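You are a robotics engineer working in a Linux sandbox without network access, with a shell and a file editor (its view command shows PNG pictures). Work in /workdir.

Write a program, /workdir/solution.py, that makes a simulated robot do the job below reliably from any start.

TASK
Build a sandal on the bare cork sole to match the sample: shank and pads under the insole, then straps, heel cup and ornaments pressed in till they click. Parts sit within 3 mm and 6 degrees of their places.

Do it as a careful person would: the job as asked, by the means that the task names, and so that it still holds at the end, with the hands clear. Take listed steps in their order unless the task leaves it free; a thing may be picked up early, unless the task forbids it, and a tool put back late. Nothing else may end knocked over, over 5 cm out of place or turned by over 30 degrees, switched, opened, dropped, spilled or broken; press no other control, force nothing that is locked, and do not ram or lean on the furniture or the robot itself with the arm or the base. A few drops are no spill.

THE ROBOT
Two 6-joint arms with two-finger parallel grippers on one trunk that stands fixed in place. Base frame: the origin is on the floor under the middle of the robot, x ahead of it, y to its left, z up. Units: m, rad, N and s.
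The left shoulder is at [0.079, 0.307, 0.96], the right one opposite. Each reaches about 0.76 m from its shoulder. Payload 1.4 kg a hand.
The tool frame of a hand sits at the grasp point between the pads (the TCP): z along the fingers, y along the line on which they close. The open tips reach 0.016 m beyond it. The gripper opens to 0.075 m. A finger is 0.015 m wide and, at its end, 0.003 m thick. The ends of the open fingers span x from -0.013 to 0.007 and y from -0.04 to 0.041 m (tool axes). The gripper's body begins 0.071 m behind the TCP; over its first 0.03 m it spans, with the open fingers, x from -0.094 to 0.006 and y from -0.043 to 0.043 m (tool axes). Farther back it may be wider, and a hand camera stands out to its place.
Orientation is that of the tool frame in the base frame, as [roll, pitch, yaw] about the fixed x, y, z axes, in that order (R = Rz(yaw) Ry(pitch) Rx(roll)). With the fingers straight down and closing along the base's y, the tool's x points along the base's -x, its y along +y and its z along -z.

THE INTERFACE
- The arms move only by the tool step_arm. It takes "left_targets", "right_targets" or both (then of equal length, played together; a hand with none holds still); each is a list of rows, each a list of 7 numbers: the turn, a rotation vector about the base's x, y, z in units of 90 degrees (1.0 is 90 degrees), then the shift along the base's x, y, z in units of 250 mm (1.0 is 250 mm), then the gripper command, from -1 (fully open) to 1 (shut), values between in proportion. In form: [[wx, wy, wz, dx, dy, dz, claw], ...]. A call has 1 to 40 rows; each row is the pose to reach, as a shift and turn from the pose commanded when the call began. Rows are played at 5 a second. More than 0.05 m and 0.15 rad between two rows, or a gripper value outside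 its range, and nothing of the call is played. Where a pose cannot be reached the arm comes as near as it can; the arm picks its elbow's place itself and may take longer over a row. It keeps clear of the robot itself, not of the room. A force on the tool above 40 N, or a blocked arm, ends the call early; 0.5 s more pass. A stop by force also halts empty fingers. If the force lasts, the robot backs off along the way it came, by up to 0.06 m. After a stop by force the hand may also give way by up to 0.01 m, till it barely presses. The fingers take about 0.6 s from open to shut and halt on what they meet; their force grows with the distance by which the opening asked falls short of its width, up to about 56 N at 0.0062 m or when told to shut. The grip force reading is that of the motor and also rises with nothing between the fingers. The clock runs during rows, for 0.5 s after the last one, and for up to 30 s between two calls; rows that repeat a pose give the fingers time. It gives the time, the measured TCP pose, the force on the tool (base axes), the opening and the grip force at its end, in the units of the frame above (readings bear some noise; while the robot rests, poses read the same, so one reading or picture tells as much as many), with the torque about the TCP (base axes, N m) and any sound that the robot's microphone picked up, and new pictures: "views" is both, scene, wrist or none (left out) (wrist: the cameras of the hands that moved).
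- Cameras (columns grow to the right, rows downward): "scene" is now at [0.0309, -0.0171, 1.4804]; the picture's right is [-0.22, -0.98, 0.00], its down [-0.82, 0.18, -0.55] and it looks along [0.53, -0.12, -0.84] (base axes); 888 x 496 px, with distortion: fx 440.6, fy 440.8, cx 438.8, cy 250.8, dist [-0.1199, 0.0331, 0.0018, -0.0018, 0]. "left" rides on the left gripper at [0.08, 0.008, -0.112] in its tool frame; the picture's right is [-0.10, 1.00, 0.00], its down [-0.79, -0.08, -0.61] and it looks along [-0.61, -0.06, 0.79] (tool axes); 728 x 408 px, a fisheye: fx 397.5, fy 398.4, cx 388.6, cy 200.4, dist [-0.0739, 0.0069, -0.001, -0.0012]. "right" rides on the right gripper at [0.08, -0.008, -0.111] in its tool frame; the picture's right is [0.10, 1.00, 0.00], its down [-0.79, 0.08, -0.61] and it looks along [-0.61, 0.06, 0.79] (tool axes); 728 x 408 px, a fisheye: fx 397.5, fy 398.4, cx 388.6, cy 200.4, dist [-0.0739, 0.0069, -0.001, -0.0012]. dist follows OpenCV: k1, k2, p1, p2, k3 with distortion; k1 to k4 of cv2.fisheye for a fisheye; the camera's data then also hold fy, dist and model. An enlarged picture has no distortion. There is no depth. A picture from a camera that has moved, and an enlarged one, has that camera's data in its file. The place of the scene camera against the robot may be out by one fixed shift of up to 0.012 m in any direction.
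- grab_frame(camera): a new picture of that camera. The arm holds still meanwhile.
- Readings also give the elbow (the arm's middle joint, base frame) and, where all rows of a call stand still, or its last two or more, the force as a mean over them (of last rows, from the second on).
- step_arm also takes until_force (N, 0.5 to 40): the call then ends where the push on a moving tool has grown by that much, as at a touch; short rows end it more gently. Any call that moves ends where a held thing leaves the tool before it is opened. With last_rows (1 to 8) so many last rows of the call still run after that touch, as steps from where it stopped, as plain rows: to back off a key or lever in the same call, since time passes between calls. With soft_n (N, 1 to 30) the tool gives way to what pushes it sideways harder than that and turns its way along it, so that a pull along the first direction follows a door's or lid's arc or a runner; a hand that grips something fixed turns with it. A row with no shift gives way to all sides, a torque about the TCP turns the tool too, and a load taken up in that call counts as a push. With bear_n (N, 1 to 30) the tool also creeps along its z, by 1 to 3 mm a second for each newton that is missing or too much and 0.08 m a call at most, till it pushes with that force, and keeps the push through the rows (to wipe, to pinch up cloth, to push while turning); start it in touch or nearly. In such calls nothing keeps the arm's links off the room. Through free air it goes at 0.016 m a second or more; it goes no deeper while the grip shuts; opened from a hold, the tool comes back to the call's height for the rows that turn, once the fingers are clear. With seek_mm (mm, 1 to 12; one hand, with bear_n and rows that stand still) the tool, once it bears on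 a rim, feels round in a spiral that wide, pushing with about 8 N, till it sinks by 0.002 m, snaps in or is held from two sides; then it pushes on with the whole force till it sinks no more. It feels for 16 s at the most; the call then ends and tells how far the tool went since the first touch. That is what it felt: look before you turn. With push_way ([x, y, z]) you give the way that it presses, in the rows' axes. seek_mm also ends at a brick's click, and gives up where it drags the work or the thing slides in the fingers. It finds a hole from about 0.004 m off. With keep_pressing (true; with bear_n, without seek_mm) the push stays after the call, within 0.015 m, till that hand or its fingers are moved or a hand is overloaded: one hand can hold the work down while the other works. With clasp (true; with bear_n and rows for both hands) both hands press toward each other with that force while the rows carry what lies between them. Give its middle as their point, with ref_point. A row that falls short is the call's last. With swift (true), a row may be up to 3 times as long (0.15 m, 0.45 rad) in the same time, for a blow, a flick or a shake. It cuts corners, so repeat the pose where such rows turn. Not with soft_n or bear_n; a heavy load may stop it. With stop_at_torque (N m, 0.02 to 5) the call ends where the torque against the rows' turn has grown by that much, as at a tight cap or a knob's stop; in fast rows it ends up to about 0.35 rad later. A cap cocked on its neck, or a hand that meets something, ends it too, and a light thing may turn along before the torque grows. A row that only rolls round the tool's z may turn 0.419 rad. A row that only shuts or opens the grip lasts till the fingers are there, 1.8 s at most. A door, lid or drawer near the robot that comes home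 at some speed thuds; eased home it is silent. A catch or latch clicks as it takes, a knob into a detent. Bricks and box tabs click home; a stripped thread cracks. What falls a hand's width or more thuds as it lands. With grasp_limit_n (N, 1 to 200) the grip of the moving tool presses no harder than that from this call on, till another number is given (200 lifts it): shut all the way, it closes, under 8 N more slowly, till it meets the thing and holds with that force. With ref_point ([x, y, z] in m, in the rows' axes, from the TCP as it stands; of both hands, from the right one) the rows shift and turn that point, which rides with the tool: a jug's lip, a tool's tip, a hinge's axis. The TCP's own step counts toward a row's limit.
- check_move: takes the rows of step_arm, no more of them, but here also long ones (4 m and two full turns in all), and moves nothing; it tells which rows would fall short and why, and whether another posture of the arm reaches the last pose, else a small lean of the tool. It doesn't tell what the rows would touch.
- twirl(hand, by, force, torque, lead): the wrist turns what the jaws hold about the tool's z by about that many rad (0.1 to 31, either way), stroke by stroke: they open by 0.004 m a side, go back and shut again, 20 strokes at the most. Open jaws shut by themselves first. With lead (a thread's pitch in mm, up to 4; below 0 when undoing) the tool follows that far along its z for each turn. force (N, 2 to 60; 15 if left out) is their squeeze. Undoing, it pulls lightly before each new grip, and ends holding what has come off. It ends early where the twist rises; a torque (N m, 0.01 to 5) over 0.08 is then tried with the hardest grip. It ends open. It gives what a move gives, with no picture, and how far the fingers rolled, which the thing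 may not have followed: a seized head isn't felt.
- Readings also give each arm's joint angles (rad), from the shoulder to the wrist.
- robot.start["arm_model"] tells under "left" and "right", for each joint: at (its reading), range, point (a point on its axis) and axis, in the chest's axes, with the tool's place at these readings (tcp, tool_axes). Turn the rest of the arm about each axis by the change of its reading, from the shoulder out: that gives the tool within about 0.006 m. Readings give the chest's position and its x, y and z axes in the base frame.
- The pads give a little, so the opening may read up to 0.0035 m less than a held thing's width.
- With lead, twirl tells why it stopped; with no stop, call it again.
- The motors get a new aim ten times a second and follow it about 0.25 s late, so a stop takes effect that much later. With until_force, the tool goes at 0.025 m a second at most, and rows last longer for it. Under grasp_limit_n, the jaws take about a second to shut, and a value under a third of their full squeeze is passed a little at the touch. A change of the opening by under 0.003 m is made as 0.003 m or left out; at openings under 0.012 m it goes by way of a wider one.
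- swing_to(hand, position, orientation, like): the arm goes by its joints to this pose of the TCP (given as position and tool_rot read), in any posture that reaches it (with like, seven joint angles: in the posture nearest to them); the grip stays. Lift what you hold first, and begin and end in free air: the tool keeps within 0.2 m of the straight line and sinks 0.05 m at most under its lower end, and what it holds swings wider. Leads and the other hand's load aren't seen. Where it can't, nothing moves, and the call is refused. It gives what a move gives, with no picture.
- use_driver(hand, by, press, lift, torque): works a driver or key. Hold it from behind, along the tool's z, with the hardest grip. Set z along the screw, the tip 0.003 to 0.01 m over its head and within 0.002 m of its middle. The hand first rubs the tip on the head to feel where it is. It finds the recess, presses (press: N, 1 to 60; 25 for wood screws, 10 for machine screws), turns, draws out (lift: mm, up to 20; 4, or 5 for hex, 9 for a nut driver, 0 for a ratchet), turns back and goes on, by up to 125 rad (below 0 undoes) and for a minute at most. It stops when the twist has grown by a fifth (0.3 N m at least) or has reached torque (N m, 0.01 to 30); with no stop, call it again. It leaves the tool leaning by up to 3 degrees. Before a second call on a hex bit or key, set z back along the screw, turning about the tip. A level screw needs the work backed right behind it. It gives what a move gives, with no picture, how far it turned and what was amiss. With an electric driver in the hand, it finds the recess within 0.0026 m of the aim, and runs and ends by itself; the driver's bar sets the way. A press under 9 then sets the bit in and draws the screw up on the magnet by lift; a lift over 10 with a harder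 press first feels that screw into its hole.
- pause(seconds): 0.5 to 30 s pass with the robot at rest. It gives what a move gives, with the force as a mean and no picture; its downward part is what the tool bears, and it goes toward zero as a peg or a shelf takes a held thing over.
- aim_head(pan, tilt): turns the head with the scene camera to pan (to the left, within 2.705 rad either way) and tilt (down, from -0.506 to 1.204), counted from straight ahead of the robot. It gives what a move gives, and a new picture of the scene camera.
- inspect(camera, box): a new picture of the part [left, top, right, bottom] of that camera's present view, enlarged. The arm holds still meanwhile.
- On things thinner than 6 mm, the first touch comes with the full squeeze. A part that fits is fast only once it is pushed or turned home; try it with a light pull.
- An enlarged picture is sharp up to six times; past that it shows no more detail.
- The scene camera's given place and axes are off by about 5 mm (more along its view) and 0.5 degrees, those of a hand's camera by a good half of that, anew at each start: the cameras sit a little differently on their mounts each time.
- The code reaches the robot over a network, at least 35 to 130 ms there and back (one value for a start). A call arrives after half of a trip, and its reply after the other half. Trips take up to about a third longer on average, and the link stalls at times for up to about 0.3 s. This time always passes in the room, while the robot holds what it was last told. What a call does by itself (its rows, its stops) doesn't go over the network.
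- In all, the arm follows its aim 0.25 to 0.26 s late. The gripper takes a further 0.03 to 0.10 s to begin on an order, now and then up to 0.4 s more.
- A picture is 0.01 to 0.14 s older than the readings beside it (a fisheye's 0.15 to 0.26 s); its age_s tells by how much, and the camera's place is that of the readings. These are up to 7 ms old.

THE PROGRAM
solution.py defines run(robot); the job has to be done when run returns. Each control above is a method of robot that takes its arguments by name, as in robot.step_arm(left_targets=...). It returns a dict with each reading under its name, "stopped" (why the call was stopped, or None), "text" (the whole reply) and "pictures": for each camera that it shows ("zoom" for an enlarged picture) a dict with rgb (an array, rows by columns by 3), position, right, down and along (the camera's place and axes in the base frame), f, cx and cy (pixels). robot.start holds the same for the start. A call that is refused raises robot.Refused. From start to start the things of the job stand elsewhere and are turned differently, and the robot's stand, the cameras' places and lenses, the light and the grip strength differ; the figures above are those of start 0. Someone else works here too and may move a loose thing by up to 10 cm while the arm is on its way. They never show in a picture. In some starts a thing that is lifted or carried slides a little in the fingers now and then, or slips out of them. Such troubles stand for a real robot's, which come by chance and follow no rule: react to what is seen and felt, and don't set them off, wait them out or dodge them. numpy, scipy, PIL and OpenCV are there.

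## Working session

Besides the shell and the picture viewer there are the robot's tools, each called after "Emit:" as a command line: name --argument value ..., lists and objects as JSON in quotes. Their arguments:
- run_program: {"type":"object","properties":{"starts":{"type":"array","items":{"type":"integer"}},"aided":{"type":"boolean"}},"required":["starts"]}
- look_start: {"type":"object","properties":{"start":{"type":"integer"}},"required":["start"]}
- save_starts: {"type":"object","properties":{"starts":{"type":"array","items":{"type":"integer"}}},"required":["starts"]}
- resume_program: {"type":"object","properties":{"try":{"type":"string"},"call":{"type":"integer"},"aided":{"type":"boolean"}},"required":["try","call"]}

Start 0 reads:
time_s: 0.0
left_position: [0.2931, 0.4134, 0.9625]
left_tool_rot: [3.131, -0.009, -3.14]
left_ft_force: [0.6, -0.7, -0.5]
left_moment: [0.02, 0.01, 0.01]
left_width: 0.0751
left_finger_force: 0.0
left_joint angles: [-0.382, 0.11, 0.0, 1.78, 1.255, 1.585, -0.38]
left_elbow: [0.105, 0.3178, 1.2219]
right_position: [0.321, -0.232, 1.0296]
right_tool_rot: [-3.138, 0.007, -3.14]
right_ft_force: [-0.4, 0.3, -0.1]
right_moment: [-0.03, 0.01, 0.0]
right_width: 0.0751
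right_finger_force: 0.0
right_joint angles: [0.222, 0.166, 0.0, 1.445, 1.524, 1.576, 0.222]
right_elbow: [0.1221, -0.286, 1.2199]
chest position: [0.0, 0.0001, 0.9602]
chest axes: [[1.0, 0.0, 0.0], [0.0, 1.0, 0.0], [0.0, 0.0, 1.0]]
head pan, tilt: [-0.218, 0.991]
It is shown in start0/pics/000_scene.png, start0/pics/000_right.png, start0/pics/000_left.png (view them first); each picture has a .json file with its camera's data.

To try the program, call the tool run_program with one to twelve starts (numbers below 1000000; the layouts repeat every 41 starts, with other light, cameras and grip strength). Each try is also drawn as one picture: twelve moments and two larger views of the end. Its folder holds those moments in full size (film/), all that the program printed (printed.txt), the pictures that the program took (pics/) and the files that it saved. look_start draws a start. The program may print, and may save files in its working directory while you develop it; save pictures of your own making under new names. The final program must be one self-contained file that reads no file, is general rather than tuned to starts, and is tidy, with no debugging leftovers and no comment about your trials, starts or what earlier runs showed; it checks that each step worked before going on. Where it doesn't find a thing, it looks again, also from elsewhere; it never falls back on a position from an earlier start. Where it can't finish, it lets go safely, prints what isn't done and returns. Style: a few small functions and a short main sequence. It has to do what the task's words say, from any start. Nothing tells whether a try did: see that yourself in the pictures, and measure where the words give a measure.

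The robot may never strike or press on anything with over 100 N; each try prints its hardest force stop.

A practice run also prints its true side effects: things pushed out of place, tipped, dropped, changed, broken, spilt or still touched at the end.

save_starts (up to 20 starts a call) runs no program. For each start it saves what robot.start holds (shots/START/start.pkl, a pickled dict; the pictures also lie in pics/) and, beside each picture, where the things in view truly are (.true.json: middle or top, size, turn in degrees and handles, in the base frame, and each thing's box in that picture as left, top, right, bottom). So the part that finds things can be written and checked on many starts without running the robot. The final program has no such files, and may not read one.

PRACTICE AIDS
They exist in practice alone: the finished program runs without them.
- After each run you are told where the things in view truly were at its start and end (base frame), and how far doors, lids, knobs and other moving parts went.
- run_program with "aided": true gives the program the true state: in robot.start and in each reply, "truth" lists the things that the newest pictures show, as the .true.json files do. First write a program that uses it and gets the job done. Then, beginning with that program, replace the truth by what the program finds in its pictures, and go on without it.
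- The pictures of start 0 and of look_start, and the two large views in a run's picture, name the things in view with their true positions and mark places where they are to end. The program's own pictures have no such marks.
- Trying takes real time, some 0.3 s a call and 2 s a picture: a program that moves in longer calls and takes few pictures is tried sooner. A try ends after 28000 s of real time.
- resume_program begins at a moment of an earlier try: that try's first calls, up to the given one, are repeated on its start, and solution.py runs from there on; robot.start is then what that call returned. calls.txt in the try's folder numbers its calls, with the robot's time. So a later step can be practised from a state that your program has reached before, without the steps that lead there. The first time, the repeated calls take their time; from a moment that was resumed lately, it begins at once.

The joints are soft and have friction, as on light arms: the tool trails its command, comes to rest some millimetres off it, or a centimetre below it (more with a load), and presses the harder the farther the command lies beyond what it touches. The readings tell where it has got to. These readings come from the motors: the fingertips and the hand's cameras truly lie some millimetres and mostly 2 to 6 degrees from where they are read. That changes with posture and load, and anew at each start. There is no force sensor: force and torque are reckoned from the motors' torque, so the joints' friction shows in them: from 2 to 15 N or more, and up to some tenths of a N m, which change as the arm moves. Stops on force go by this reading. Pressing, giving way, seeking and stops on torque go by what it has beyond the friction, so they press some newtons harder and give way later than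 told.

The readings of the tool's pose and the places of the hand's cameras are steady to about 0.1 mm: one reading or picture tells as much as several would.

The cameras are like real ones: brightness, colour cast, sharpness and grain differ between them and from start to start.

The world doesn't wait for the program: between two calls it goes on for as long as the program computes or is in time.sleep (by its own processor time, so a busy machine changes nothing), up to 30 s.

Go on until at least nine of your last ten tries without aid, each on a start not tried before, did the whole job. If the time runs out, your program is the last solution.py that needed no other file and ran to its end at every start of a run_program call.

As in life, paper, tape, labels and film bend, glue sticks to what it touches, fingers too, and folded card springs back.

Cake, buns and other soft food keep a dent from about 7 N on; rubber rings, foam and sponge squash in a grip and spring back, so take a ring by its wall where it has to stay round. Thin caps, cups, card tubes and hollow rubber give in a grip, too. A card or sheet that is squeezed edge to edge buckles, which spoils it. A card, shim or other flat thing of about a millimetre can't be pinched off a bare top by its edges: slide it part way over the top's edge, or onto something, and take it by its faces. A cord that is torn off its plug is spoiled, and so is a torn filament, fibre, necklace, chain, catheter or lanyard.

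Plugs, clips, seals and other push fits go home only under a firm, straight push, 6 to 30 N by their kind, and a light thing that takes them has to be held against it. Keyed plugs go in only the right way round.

```bash
cd /workdir; ls -laR . | head -50; nproc; free -g; python3 -V; pip list 2>/dev/null
```

```text
.:
total 16
drwxr-xr-x  4 agent agent 4096 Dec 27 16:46 .
drwxr-xr-x 22 root  root  4096 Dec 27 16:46 ..
drwxr-xr-x  2 agent agent 4096 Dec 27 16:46 pics
drwxr-xr-x  3 agent agent 4096 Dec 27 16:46 start0

./pics:
total 8
drwxr-xr-x 2 agent agent 4096 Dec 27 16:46 .
drwxr-xr-x 4 agent agent 4096 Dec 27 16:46 ..

./start0:
total 12
drwxr-xr-x 3 agent agent 4096 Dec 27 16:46 .
drwxr-xr-x 4 agent agent 4096 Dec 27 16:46 ..
drwxr-xr-x 2 agent agent 4096 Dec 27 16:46 pics

./start0/pics:
total 1464
drwxr-xr-x 2 agent agent   4096 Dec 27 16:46 .
drwxr-xr-x 3 agent agent   4096 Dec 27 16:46 ..
-rw-r--r-- 1 agent agent    276 Jan  1  1970 000_left.json
-rw-r--r-- 1 agent agent 358010 Jan  1  1970 000_left.png
-rw-r--r-- 1 agent agent    275 Jan  1  1970 000_right.json
-rw-r--r-- 1 agent agent 458994 Jan  1  1970 000_right.png
-rw-r--r-- 1 agent agent    279 Jan  1  1970 000_scene.json
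-rw-r--r-- 1 agent agent 654680 Jan  1  1970 000_scene.png
2
               total        used        free      shared  buff/cache   available
Mem:               3           0           3           0           0           3
Swap:              0           0           0
Python 3.13.15
```

View /workdir/start0/pics/000_scene.png

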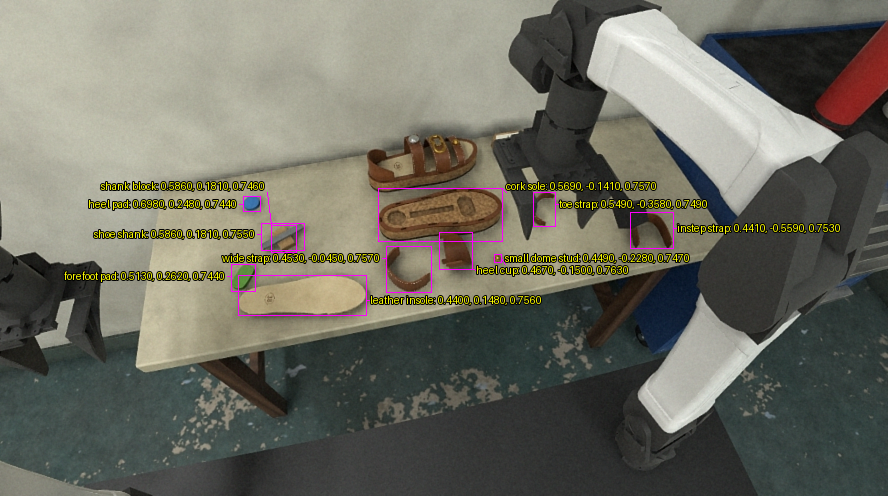

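View /workdir/start0/pics/000_right.png

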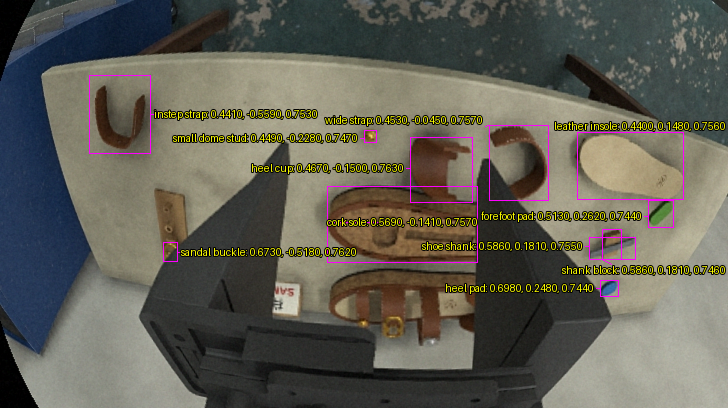

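View /workdir/start0/pics/000_left.png

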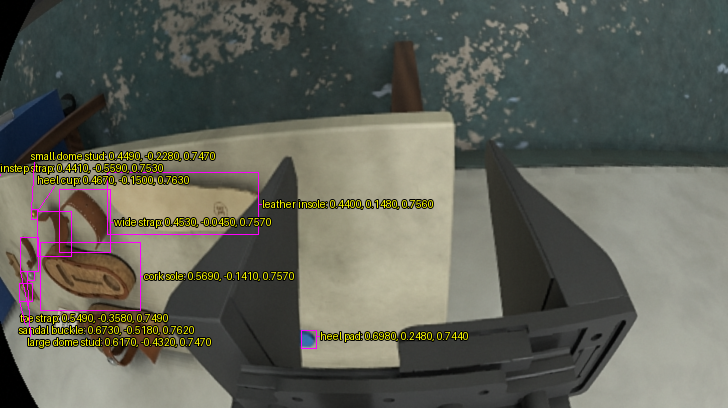

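Emit:
save_starts --starts '[0,1,2,3,4,5,6,7,8,9,10,11,12,13,14,15,16,17,18,19]'

```text
shots/0: start.pkl, pics/000_scene.true.json, pics/000_right.true.json, pics/000_left.true.json
shots/1: start.pkl, pics/000_scene.true.json, pics/000_right.true.json, pics/000_left.true.json
shots/2: start.pkl, pics/000_scene.true.json, pics/000_right.true.json, pics/000_left.true.json
shots/3: start.pkl, pics/000_scene.true.json, pics/000_right.true.json, pics/000_left.true.json
shots/4: start.pkl, pics/000_scene.true.json, pics/000_right.true.json, pics/000_left.true.json
shots/5: start.pkl, pics/000_scene.true.json, pics/000_right.true.json, pics/000_left.true.json
shots/6: start.pkl, pics/000_scene.true.json, pics/000_right.true.json, pics/000_left.true.json
shots/7: start.pkl, pics/000_scene.true.json, pics/000_right.true.json, pics/000_left.true.json
shots/8: start.pkl, pics/000_scene.true.json, pics/000_right.true.json, pics/000_left.true.json
shots/9: start.pkl, pics/000_scene.true.json, pics/000_right.true.json, pics/000_left.true.json
shots/10: start.pkl, pics/000_scene.true.json, pics/000_right.true.json, pics/000_left.true.json
shots/11: start.pkl, pics/000_scene.true.json, pics/000_right.true.json, pics/000_left.true.json
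shots/12: start.pkl, pics/000_scene.true.json, pics/000_right.true.json, pics/000_left.true.json
shots/13: start.pkl, pics/000_scene.true.json, pics/000_right.true.json, pics/000_left.true.json
shots/14: start.pkl, pics/000_scene.true.json, pics/000_right.true.json, pics/000_left.true.json
shots/15: start.pkl, pics/000_scene.true.json, pics/000_right.true.json, pics/000_left.true.json
shots/16: start.pkl, pics/000_scene.true.json, pics/000_right.true.json, pics/000_left.true.json
shots/17: start.pkl, pics/000_scene.true.json, pics/000_right.true.json, pics/000_left.true.json
shots/18: start.pkl, pics/000_scene.true.json, pics/000_right.true.json, pics/000_left.true.json
shots/19: start.pkl, pics/000_scene.true.json, pics/000_right.true.json, pics/000_left.true.json
```

```bash
cd /workdir; cat shots/0/pics/000_scene.true.json; echo; cat shots/0/pics/000_right.true.json; echo; python3 -c "
import pickle
d=pickle.load(open('shots/0/start.pkl','rb'))
for k,v in d.items():
    if k=='pictures':
        for c,p in v.items(): print(c,{kk:(vv if kk!='rgb' else vv.shape) for kk,vv in p.items()})
    else: print(k,repr(v))
"
```

```text
{"time_s": 0.0, "things": [{"name": "cork sole", "centre": [0.569, -0.141, 0.757], "size": [0.098, 0.254, 0.034], "yaw": -180.0, "tilt": 0, "foot_top_z": [0.74, 0.774], "box": [378, 188, 502, 241]}, {"name": "shoe shank", "centre": [0.586, 0.181, 0.755], "size": [0.014, 0.09, 0.006], "yaw": -157.0, "tilt": 0, "foot_top_z": [0.752, 0.758], "box": [261, 223, 304, 250]}, {"name": "heel pad", "centre": [0.698, 0.248, 0.744], "size": [0.036, 0.036, 0.009], "yaw": 167.0, "tilt": 0, "foot_top_z": [0.74, 0.749], "box": [243, 196, 260, 211]}, {"name": "forefoot pad", "centre": [0.513, 0.262, 0.744], "size": [0.052, 0.03, 0.009], "yaw": -31.0, "tilt": 0,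 "foot_top_z": [0.74, 0.749], "box": [231, 264, 255, 291]}, {"name": "leather insole", "centre": [0.44, 0.148, 0.756], "size": [0.079, 0.235, 0.004], "yaw": 174.0, "tilt": 0, "foot_top_z": [0.754, 0.758], "box": [238, 275, 366, 315]}, {"name": "heel cup", "centre": [0.467, -0.15, 0.763], "size": [0.068, 0.047, 0.057], "yaw": 0.0, "tilt": 90, "foot_top_z": [0.74, 0.787], "box": [439, 232, 472, 269]}, {"name": "toe strap", "centre": [0.549, -0.358, 0.749], "size": [0.083, 0.018, 0.036], "yaw": 146.0, "tilt": 90, "foot_top_z": [0.74, 0.758], "box": [533, 192, 555, 226]}, {"name": "wide strap", "centre": [0.453, -0.045, 0.757], "size": [0.087, 0.034, 0.053], "yaw": -147.0, "tilt": 90, "foot_top_z": [0.74, 0.774], "box": [386, 246, 431, 292]}, {"name": "instep strap", "centre": [0.441, -0.559, 0.753], "size": [0.073, 0.026, 0.076], "yaw": 77.0, "tilt": 90, "foot_top_z": [0.74, 0.766], "box": [630, 212, 673, 248]}, {"name": "small dome stud", "centre": [0.449, -0.228, 0.747], "size": [0.014, 0.014, 0.014], "yaw": 29.0, "tilt": 0, "foot_top_z": [0.74, 0.754], "box": [494, 254, 501, 262]}, {"name": "sandal buckle", "centre": [0.673, -0.518, 0.762], "size": [0.056, 0.029, 0.009], "yaw": 172.0, "tilt": 0, "foot_top_z": [0.758, 0.767]}, {"name": "large dome stud", "centre": [0.617, -0.432, 0.747], "size": [0.022, 0.022, 0.014], "yaw": -72.0, "tilt": 0, "foot_top_z": [0.74, 0.754]}, {"name": "shank block", "centre": [0.586, 0.181, 0.746], "size": [0.03, 0.05, 0.012], "yaw": -67.0, "tilt": 0, "foot_top_z": [0.74, 0.752], "box": [271, 225, 296, 252]}]}
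{"time_s": 0.0, "things": [{"name": "cork sole", "centre": [0.569, -0.141, 0.757], "size": [0.098, 0.254, 0.034], "yaw": -180.0, "tilt": 0, "foot_top_z": [0.74, 0.774], "box": [327, 186, 477, 262]}, {"name": "shoe shank", "centre": [0.586, 0.181, 0.755], "size": [0.014, 0.09, 0.006], "yaw": -157.0, "tilt": 0, "foot_top_z": [0.752, 0.758], "box": [589, 237, 635, 259]}, {"name": "heel pad", "centre": [0.698, 0.248, 0.744], "size": [0.036, 0.036, 0.009], "yaw": 167.0, "tilt": 0, "foot_top_z": [0.74, 0.749], "box": [600, 280, 618, 296]}, {"name": "forefoot pad", "centre": [0.513, 0.262, 0.744], "size": [0.052, 0.03, 0.009], "yaw": -31.0, "tilt": 0, "foot_top_z": [0.74, 0.749], "box": [648, 200, 673, 227]}, {"name": "leather insole", "centre": [0.44, 0.148, 0.756], "size": [0.079, 0.235, 0.004], "yaw": 174.0, "tilt": 0, "foot_top_z": [0.754, 0.758], "box": [577, 132, 683, 199]}, {"name": "heel cup", "centre": [0.467, -0.15, 0.763], "size": [0.068, 0.047, 0.057], "yaw": 0.0, "tilt": 90, "foot_top_z": [0.74, 0.787], "box": [410, 137, 472, 202]}, {"name": "toe strap", "centre": [0.549, -0.358, 0.749], "size": [0.083, 0.018, 0.036], "yaw": 146.0, "tilt": 90, "foot_top_z": [0.74, 0.758]}, {"name": "wide strap", "centre": [0.453, -0.045, 0.757], "size": [0.087, 0.034, 0.053], "yaw": -147.0, "tilt": 90, "foot_top_z": [0.74, 0.774], "box": [489, 125, 548, 200]}, {"name": "instep strap", "centre": [0.441, -0.559, 0.753], "size": [0.073, 0.026, 0.076], "yaw": 77.0, "tilt": 90, "foot_top_z": [0.74, 0.766], "box": [89, 75, 150, 153]}, {"name": "small dome stud", "centre": [0.449, -0.228, 0.747], "size": [0.014, 0.014, 0.014], "yaw": 29.0, "tilt": 0, "foot_top_z": [0.74, 0.754], "box": [364, 130, 376, 142]}, {"name": "sandal buckle", "centre": [0.673, -0.518, 0.762], "size": [0.056, 0.029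, 0.009], "yaw": 172.0, "tilt": 0, "foot_top_z": [0.758, 0.767], "box": [163, 242, 177, 261]}, {"name": "large dome stud", "centre": [0.617, -0.432, 0.747], "size": [0.022, 0.022, 0.014], "yaw": -72.0, "tilt": 0, "foot_top_z": [0.74, 0.754]}, {"name": "shank block", "centre": [0.586, 0.181, 0.746], "size": [0.03, 0.05, 0.012], "yaw": -67.0, "tilt": 0, "foot_top_z": [0.74, 0.752], "box": [602, 229, 621, 259]}]}
stopped None
text 'time_s: 0.0\nleft_position: [0.2931, 0.4134, 0.9625]\nleft_tool_rot: [3.131, -0.009, -3.14]\nleft_ft_force: [0.6, -0.7, -0.5]\nleft_moment: [0.02, 0.01, 0.01]\nleft_width: 0.0751\nleft_finger_force: 0.0\nleft_joint angles: [-0.382, 0.11, 0.0, 1.78, 1.255, 1.585, -0.38]\nleft_elbow: [0.105, 0.3178, 1.2219]\nright_position: [0.321, -0.232, 1.0296]\nright_tool_rot: [-3.138, 0.007, -3.14]\nright_ft_force: [-0.4, 0.3, -0.1]\nright_moment: [-0.03, 0.01, 0.0]\nright_width: 0.0751\nright_finger_force: 0.0\nright_joint angles: [0.222, 0.166, 0.0, 1.445, 1.524, 1.576, 0.222]\nright_elbow: [0.1221, -0.286, 1.2199]\nchest position: [0.0, 0.0001, 0.9602]\nchest axes: [[1.0, 0.0, 0.0], [0.0, 1.0, 0.0], [0.0, 0.0, 1.0]]\nhead pan, tilt: [-0.218, 0.991]'
time_s 0.0
left_position [0.2931, 0.4134, 0.9625]
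left_tool_rot [3.131, -0.009, -3.14]
left_ft_force [0.6, -0.7, -0.5]
left_moment [0.02, 0.01, 0.01]
left_width 0.0751
left_finger_force 0.0
left_joint angles [-0.382, 0.11, 0.0, 1.78, 1.255, 1.585, -0.38]
left_elbow [0.105, 0.3178, 1.2219]
right_position [0.321, -0.232, 1.0296]
right_tool_rot [-3.138, 0.007, -3.14]
right_ft_force [-0.4, 0.3, -0.1]
right_moment [-0.03, 0.01, 0.0]
right_width 0.0751
right_finger_force 0.0
right_joint angles [0.222, 0.166, 0.0, 1.445, 1.524, 1.576, 0.222]
right_elbow [0.1221, -0.286, 1.2199]
chest position [0.0, 0.0001, 0.9602]
chest axes [[1.0, 0.0, 0.0], [0.0, 1.0, 0.0], [0.0, 0.0, 1.0]]
head pan, tilt [-0.218, 0.991]
scene {'position': array([ 0.0309, -0.0171,  1.4804]), 'right': array([-0.2171, -0.9762,  0.    ]), 'down': array([-0.8167,  0.1816, -0.5478]), 'along': array([ 0.5347, -0.1189, -0.8366]), 'f': 440.6, 'cx': 438.8, 'cy': 250.8, 'fy': 440.8, 'dist': array([-0.1199,  0.0331,  0.0018, -0.0018,  0.    ]), 'model': 'radial', 'age_s': 0.028, 'rgb': (496, 888, 3)}
right {'position': array([ 0.241 , -0.2393,  1.1409]), 'right': array([-0.0995,  0.995 , -0.0039]), 'down': array([0.7817, 0.0805, 0.6185]), 'along': array([ 0.6158,  0.0585, -0.7858]), 'f': 397.5, 'cx': 388.6, 'cy': 200.4, 'fy': 398.4, 'dist': array([-0.0739,  0.0069, -0.001 , -0.0012]), 'model': 'fisheye', 'age_s': 0.223, 'rgb': (408, 728, 3)}
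left {'position': array([0.2133, 0.4198, 1.0751]), 'right': array([0.0951, 0.9954, 0.0096]), 'down': array([ 0.7922, -0.0815,  0.6048]), 'along': array([ 0.6028, -0.0499, -0.7963]), 'f': 397.5, 'cx': 388.6, 'cy': 200.4, 'fy': 398.4, 'dist': array([-0.0739,  0.0069, -0.001 , -0.0012]), 'model': 'fisheye', 'age_s': 0.249, 'rgb': (408, 728, 3)}
arm_model {'left': {'at': [-0.38153, 0.10961, 0.0, 1.78093, 1.25507, 1.58389, -0.37996], 'range': [[-2.58309, 3.01942], [-1.53589, 2.05949], [0.0, 0.0], [0.03491, 3.05433], [-1.53589, 1.53589], [0.03491, 3.10669], [-2.05949, 2.05949]], 'point': [[0.06, 0.3, -0.0409], [0.0786, 0.3074, 0.0], [0.0786, 0.3074, 0.0], [0.1054, 0.3182, 0.2624], [0.3387, 0.4118, 0.2423], [0.3751, 0.4264, 0.1682], [0.3381, 0.4121, 0.1331]], 'axis': [[0.0, 0.0, -1.0], [-0.3724, 0.9281, 0.0], [0.0, 0.0, 0.0], [-0.3724, 0.9281, 0.0], [-0.3724, 0.9281, 0.0], [0.9281, 0.3724, -0.0041], [0.0087, -0.0107, 0.9999]], 'slides': [False, False, False, False, False, False, False], 'tcp': [0.293, 0.4134, 0.0024], 'tool_axes': [[-1.0, -0.0017, 0.0087], [-0.0016, 0.9999, 0.0107], [-0.0087, 0.0107, -0.9999]]}, 'right': {'at': [0.22183, 0.16581, 0.0, 1.44583, 1.52297, 1.57551, 0.22096], 'range': [[-2.58309, 3.01942], [-1.53589, 2.05949], [0.0, 0.0], [0.03491, 3.05433], [-1.53589, 1.53589], [0.03491, 3.10669], [-2.05949, 2.05949]], 'point': [[0.06, -0.3, -0.0409], [0.0795, -0.2956, 0.0], [0.0795, -0.2956, 0.0], [0.122, -0.286, 0.2604], [0.3632, -0.2316, 0.3103], [0.4022, -0.2228, 0.2366], [0.364, -0.2316, 0.201]], 'axis': [[0.0, 0.0, 1.0], [-0.22, 0.9755, 0.0], [0.0, 0.0, 0.0], [-0.22, 0.9755, 0.0], [-0.22, 0.9755, 0.0], [-0.9755, -0.22, -0.0069], [0.0078, -0.003, -1.0]], 'slides': [False, False, False, False, False, False, False], 'tcp': [0.321, -0.232, 0.0697], 'tool_axes': [[-1.0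, -0.0009, -0.0078], [-0.0009, 1.0, -0.003], [0.0078, -0.003, -1.0]]}}
```

Emit:
save_starts --starts '[20,21,22,23,24,25,26,27,28,29]'

```text
shots/20: start.pkl, pics/000_scene.true.json, pics/000_right.true.json, pics/000_left.true.json
shots/21: start.pkl, pics/000_scene.true.json, pics/000_right.true.json, pics/000_left.true.json
shots/22: start.pkl, pics/000_scene.true.json, pics/000_right.true.json, pics/000_left.true.json
shots/23: start.pkl, pics/000_scene.true.json, pics/000_right.true.json, pics/000_left.true.json
shots/24: start.pkl, pics/000_scene.true.json, pics/000_right.true.json, pics/000_left.true.json
shots/25: start.pkl, pics/000_scene.true.json, pics/000_right.true.json, pics/000_left.true.json
shots/26: start.pkl, pics/000_scene.true.json, pics/000_right.true.json, pics/000_left.true.json
shots/27: start.pkl, pics/000_scene.true.json, pics/000_right.true.json, pics/000_left.true.json
shots/28: start.pkl, pics/000_scene.true.json, pics/000_right.true.json, pics/000_left.true.json
shots/29: start.pkl, pics/000_scene.true.json, pics/000_right.true.json, pics/000_left.true.json
```

```bash
cd /workdir; cat > mont.py <<'E'
import sys, numpy as np
from PIL import Image, ImageDraw
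def mont(files,out,cols=2,scale=1.0,labels=None):
    ims=[Image.open(f).convert('RGB') if isinstance(f,str) else Image.fromarray(f) for f in files]
    ims=[i.resize((int(i.width*scale),int(i.height*scale)),Image.LANCZOS) for i in ims]
    w=max(i.width for i in ims);h=max(i.height for i in ims)
    rows=(len(ims)+cols-1)//cols
    M=Image.new('RGB',(w*cols,h*rows))
    d=ImageDraw.Draw(M)
    for k,i in enumerate(ims):
        M.paste(i,((k%cols)*w,(k//cols)*h))
        lab=labels[k] if labels else (files[k][-40:] if isinstance(files[k],str) else str(k))
        d.text(((k%cols)*w+3,(k//cols)*h+3),lab,fill=(255,255,0))
    M.save(out)
if __name__=='__main__':
    mont(sys.argv[4:],sys.argv[1],int(sys.argv[2]),float(sys.argv[3]))
E
mkdir -p v; python3 mont.py v/m1.png 2 1 shots/{1,2,3,4,5,6}/pics/000_scene.png; python3 mont.py v/m2.png 2 1 shots/{7,8,9,10,11,12}/pics/000_scene.png
python3 - <<'E'
import json,glob,collections
for s in range(30):
    T={}
    for c in ['scene','left','right']:
        for t in json.load(open(f'shots/{s}/pics/000_{c}.true.json'))['things']: T[t['name']]=t
    print('start',s)
    for n,t in sorted(T.items()): print('   ',n,t['centre'],t['size'],t['yaw'],t['tilt'],t['foot_top_z'],{k:v for k,v in t.items() if k not in('name','centre','size','yaw','tilt','foot_top_z','box')})
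    if s>8: break
E
```

```text
start 0
    cork sole [0.569, -0.141, 0.757] [0.098, 0.254, 0.034] -180.0 0 [0.74, 0.774] {}
    forefoot pad [0.513, 0.262, 0.744] [0.052, 0.03, 0.009] -31.0 0 [0.74, 0.749] {}
    heel cup [0.467, -0.15, 0.763] [0.068, 0.047, 0.057] 0.0 90 [0.74, 0.787] {}
    heel pad [0.698, 0.248, 0.744] [0.036, 0.036, 0.009] 167.0 0 [0.74, 0.749] {}
    instep strap [0.441, -0.559, 0.753] [0.073, 0.026, 0.076] 77.0 90 [0.74, 0.766] {}
    large dome stud [0.617, -0.432, 0.747] [0.022, 0.022, 0.014] -72.0 0 [0.74, 0.754] {}
    leather insole [0.44, 0.148, 0.756] [0.079, 0.235, 0.004] 174.0 0 [0.754, 0.758] {}
    sandal buckle [0.673, -0.518, 0.762] [0.056, 0.029, 0.009] 172.0 0 [0.758, 0.767] {}
    shank block [0.586, 0.181, 0.746] [0.03, 0.05, 0.012] -67.0 0 [0.74, 0.752] {}
    shoe shank [0.586, 0.181, 0.755] [0.014, 0.09, 0.006] -157.0 0 [0.752, 0.758] {}
    small dome stud [0.449, -0.228, 0.747] [0.014, 0.014, 0.014] 29.0 0 [0.74, 0.754] {}
    toe strap [0.549, -0.358, 0.749] [0.083, 0.018, 0.036] 146.0 90 [0.74, 0.758] {}
    wide strap [0.453, -0.045, 0.757] [0.087, 0.034, 0.053] -147.0 90 [0.74, 0.774] {}
start 1
    cork sole [0.469, -0.041, 0.757] [0.098, 0.254, 0.034] -180.0 0 [0.74, 0.774] {}
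    forefoot pad [0.463, 0.159, 0.744] [0.052, 0.03, 0.009] -9.0 0 [0.74, 0.749] {}
    heel cup [0.467, -0.251, 0.763] [0.068, 0.047, 0.057] 175.0 90 [0.74, 0.787] {}
    heel pad [0.648, 0.252, 0.744] [0.036, 0.036, 0.009] 70.0 0 [0.74, 0.749] {}
    insole rest [0.344, 0.204, 0.747] [0.22, 0.03, 0.014] -96.0 0 [0.74, 0.754] {}
    instep strap [0.621, -0.466, 0.753] [0.073, 0.026, 0.076] -133.0 90 [0.74, 0.766] {}
    large dome stud [0.514, -0.439, 0.747] [0.022, 0.022, 0.014] -109.0 0 [0.74, 0.754] {}
    leather insole [0.344, 0.203, 0.756] [0.079, 0.235, 0.004] 174.0 0 [0.754, 0.758] {}
    ornament stand [0.564, -0.366, 0.749] [0.05, 0.15, 0.018] -92.0 0 [0.74, 0.758] {}
    sandal buckle [0.601, -0.367, 0.762] [0.056, 0.029, 0.009] 178.0 0 [0.758, 0.767] {}
    shank block [0.551, 0.269, 0.746] [0.03, 0.05, 0.012] -117.0 0 [0.74, 0.752] {}
    shoe shank [0.551, 0.269, 0.755] [0.014, 0.09, 0.006] 153.0 0 [0.752, 0.758] {}
    small dome stud [0.367, -0.228, 0.747] [0.014, 0.014, 0.014] -10.0 0 [0.74, 0.754] {}
    toe strap [0.341, -0.083, 0.749] [0.083, 0.018, 0.036] 13.0 90 [0.74, 0.758] {}
    vacuum flask [0.4, -0.82, 1.086] [0.076, 0.076, 0.253] 0.0 0 [0.96, 1.213] {}
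    wide strap [0.309, -0.253, 0.757] [0.087, 0.034, 0.053] -78.0 90 [0.74, 0.774] {}
start 2
    cork sole [0.478, -0.024, 0.757] [0.098, 0.254, 0.034] 179.0 0 [0.74, 0.774] {}
    finished sandal [0.617, -0.002, 0.795] [0.098, 0.254, 0.109] 179.0 0 [0.74, 0.849] {}
    forefoot pad [0.529, 0.254, 0.744] [0.052, 0.03, 0.009] 40.0 0 [0.74, 0.749] {}
    heel cup [0.606, -0.389, 0.763] [0.068, 0.047, 0.057] -66.0 90 [0.74, 0.787] {}
    heel pad [0.45, 0.319, 0.744] [0.036, 0.036, 0.009] 146.0 0 [0.74, 0.749] {}
    insole rest [0.325, 0.262, 0.747] [0.22, 0.03, 0.014] -90.0 0 [0.74, 0.754] {}
    instep strap [0.413, -0.44, 0.753] [0.073, 0.026, 0.076] 21.0 90 [0.74, 0.766] {}
    large dome stud [0.315, -0.318, 0.747] [0.022, 0.022, 0.014] -25.0 0 [0.74, 0.754] {}
    leather insole [0.325, 0.26, 0.756] [0.079, 0.235, 0.004] -180.0 0 [0.754, 0.758] {}
    ornament stand [0.486, -0.26, 0.749] [0.05, 0.15, 0.018] -117.0 0 [0.74, 0.758] {}
    sandal buckle [0.52, -0.277, 0.762] [0.056, 0.029, 0.009] 153.0 0 [0.758, 0.767] {}
    shank block [0.438, 0.174, 0.746] [0.03, 0.05, 0.012] -69.0 0 [0.74, 0.752] {}
    shoe shank [0.438, 0.174, 0.755] [0.014, 0.09, 0.006] -159.0 0 [0.752, 0.758] {}
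    small dome stud [0.468, -0.43, 0.747] [0.014, 0.014, 0.014] -154.0 0 [0.74, 0.754] {}
    toe strap [0.359, -0.134, 0.749] [0.083, 0.018, 0.036] -34.0 90 [0.74, 0.758] {}
    wide strap [0.354, 0.066, 0.757] [0.087, 0.034, 0.053] -39.0 90 [0.74, 0.774] {}
start 3
    cork sole [0.476, 0.166, 0.757] [0.098, 0.254, 0.034] 178.0 0 [0.74, 0.774] {}
    finished sandal [0.603, 0.153, 0.795] [0.098, 0.254, 0.109] 179.0 0 [0.74, 0.849] {}
    forefoot pad [0.651, 0.325, 0.744] [0.052, 0.03, 0.009] 135.0 0 [0.74, 0.749] {}
    heel cup [0.504, -0.032, 0.763] [0.068, 0.047, 0.057] 7.0 90 [0.74, 0.787] {}
    heel pad [0.478, 0.376, 0.744] [0.036, 0.036, 0.009] -152.0 0 [0.74, 0.749] {}
    insole rest [0.331, 0.389, 0.747] [0.22, 0.03, 0.014] -92.0 0 [0.74, 0.754] {}
    instep strap [0.398, -0.244, 0.753] [0.073, 0.026, 0.076] -48.0 90 [0.74, 0.766] {}
    large dome stud [0.333, -0.119, 0.747] [0.022, 0.022, 0.014] -137.0 0 [0.74, 0.754] {}
    leather insole [0.33, 0.388, 0.756] [0.079, 0.235, 0.004] 178.0 0 [0.754, 0.758] {}
    ornament stand [0.478, -0.121, 0.749] [0.05, 0.15, 0.018] -81.0 0 [0.74, 0.758] {}
    sandal buckle [0.515, -0.116, 0.762] [0.056, 0.029, 0.009] -171.0 0 [0.758, 0.767] {}
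    shank block [0.53, 0.484, 0.746] [0.03, 0.05, 0.012] -83.0 0 [0.74, 0.752] {}
    shoe shank [0.53, 0.484, 0.755] [0.014, 0.09, 0.006] -173.0 0 [0.752, 0.758] {}
    small dome stud [0.503, -0.273, 0.747] [0.014, 0.014, 0.014] -101.0 0 [0.74, 0.754] {}
    toe strap [0.355, 0.108, 0.749] [0.083, 0.018, 0.036] 164.0 90 [0.74, 0.758] {}
    wide strap [0.356, 0.201, 0.757] [0.087, 0.034, 0.053] -176.0 90 [0.74, 0.774] {}
start 4
    cork sole [0.468, 0.121, 0.757] [0.098, 0.254, 0.034] -179.0 0 [0.74, 0.774] {}
    finished sandal [0.59, 0.118, 0.795] [0.098, 0.254, 0.109] -179.0 0 [0.74, 0.849] {}
    forefoot pad [0.362, 0.176, 0.744] [0.052, 0.03, 0.009] -10.0 0 [0.74, 0.749] {}
    heel cup [0.5, -0.072, 0.763] [0.068, 0.047, 0.057] -67.0 90 [0.74, 0.787] {}
    heel pad [0.629, 0.344, 0.744] [0.036, 0.036, 0.009] 153.0 0 [0.74, 0.749] {}
    insole rest [0.361, 0.394, 0.747] [0.22, 0.03, 0.014] -94.0 0 [0.74, 0.754] {}
    instep strap [0.647, -0.28, 0.753] [0.073, 0.026, 0.076] -4.0 90 [0.74, 0.766] {}
    large dome stud [0.4, -0.24, 0.747] [0.022, 0.022, 0.014] 87.0 0 [0.74, 0.754] {}
    leather insole [0.36, 0.393, 0.756] [0.079, 0.235, 0.004] 176.0 0 [0.754, 0.758] {}
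    ornament stand [0.513, -0.265, 0.749] [0.05, 0.15, 0.018] -67.0 0 [0.74, 0.758] {}
    sandal buckle [0.548, -0.251, 0.762] [0.056, 0.029, 0.009] -157.0 0 [0.758, 0.767] {}
    shoe shank [0.535, 0.368, 0.755] [0.014, 0.09, 0.006] -179.0 0 [0.752, 0.758] {}
    small dome stud [0.418, -0.058, 0.747] [0.014, 0.014, 0.014] -82.0 0 [0.74, 0.754] {}
    toe strap [0.367, -0.145, 0.749] [0.083, 0.018, 0.036] 89.0 90 [0.74, 0.758] {}
    vacuum flask [0.4, -0.67, 1.086] [0.076, 0.076, 0.253] 0.0 0 [0.96, 1.213] {}
    wide strap [0.342, 0.011, 0.757] [0.087, 0.034, 0.053] 39.0 90 [0.74, 0.774] {}
start 5
    cork sole [0.469, -0.091, 0.757] [0.098, 0.254, 0.034] -180.0 0 [0.74, 0.774] {}
    finished sandal [0.606, 0.017, 0.795] [0.098, 0.254, 0.109] -178.0 0 [0.74, 0.849] {}
    forefoot pad [0.371, 0.332, 0.744] [0.052, 0.03, 0.009] 178.0 0 [0.74, 0.749] {}
    heel cup [0.56, -0.279, 0.763] [0.068, 0.047, 0.057] 119.0 90 [0.74, 0.787] {}
    heel pad [0.553, 0.22, 0.744] [0.036, 0.036, 0.009] -76.0 0 [0.74, 0.749] {}
    insole rest [0.361, 0.188, 0.747] [0.22, 0.03, 0.014] -95.0 0 [0.74, 0.754] {}
    instep strap [0.416, -0.358, 0.753] [0.073, 0.026, 0.076] 154.0 90 [0.74, 0.766] {}
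    large dome stud [0.323, -0.469, 0.747] [0.022, 0.022, 0.014] -7.0 0 [0.74, 0.754] {}
    leather insole [0.36, 0.187, 0.756] [0.079, 0.235, 0.004] 175.0 0 [0.754, 0.758] {}
    ornament stand [0.595, -0.394, 0.749] [0.05, 0.15, 0.018] -91.0 0 [0.74, 0.758] {}
    sandal buckle [0.633, -0.394, 0.762] [0.056, 0.029, 0.009] 179.0 0 [0.758, 0.767] {}
    shank block [0.462, 0.169, 0.746] [0.03, 0.05, 0.012] -84.0 0 [0.74, 0.752] {}
    shoe shank [0.462, 0.169, 0.755] [0.014, 0.09, 0.006] -174.0 0 [0.752, 0.758] {}
    small dome stud [0.334, -0.505, 0.747] [0.014, 0.014, 0.014] -56.0 0 [0.74, 0.754] {}
    toe strap [0.368, -0.093, 0.749] [0.083, 0.018, 0.036] -60.0 90 [0.74, 0.758] {}
    wide strap [0.494, -0.562, 0.757] [0.087, 0.034, 0.053] 99.0 90 [0.74, 0.774] {}
start 6
    cork sole [0.48, 0.275, 0.757] [0.098, 0.254, 0.034] -178.0 0 [0.74, 0.774] {}
    forefoot pad [0.373, 0.425, 0.744] [0.052, 0.03, 0.009] -1.0 0 [0.74, 0.749] {}
    heel cup [0.381, 0.234, 0.763] [0.068, 0.047, 0.057] 89.0 90 [0.74, 0.787] {}
    heel pad [0.357, 0.368, 0.744] [0.036, 0.036, 0.009] 175.0 0 [0.74, 0.749] {}
    instep strap [0.317, -0.178, 0.753] [0.073, 0.026, 0.076] -97.0 90 [0.74, 0.766] {}
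    large dome stud [0.391, -0.146, 0.747] [0.022, 0.022, 0.014] -155.0 0 [0.74, 0.754] {}
    leather insole [0.364, 0.585, 0.756] [0.079, 0.235, 0.004] -173.0 0 [0.754, 0.758] {}
    mug [0.36, -0.68, 1.007] [0.116, 0.078, 0.095] 150.0 0 [0.96, 1.055] {'handles': [[0.314, -0.653, 1.015]]}
    ornament stand [0.417, 0.004, 0.749] [0.05, 0.15, 0.018] -92.0 0 [0.74, 0.758] {}
    sandal buckle [0.455, 0.003, 0.762] [0.056, 0.029, 0.009] 178.0 0 [0.758, 0.767] {}
    shoe shank [0.511, 0.541, 0.755] [0.014, 0.09, 0.006] -153.0 0 [0.752, 0.758] {}
    small dome stud [0.532, -0.15, 0.747] [0.014, 0.014, 0.014] 81.0 0 [0.74, 0.754] {}
    toe strap [0.554, -0.221, 0.749] [0.083, 0.018, 0.036] -86.0 90 [0.74, 0.758] {}Traceback (most recent call last):
  File "<stdin>", line 7, in <module>
KeyError: 'size'
```

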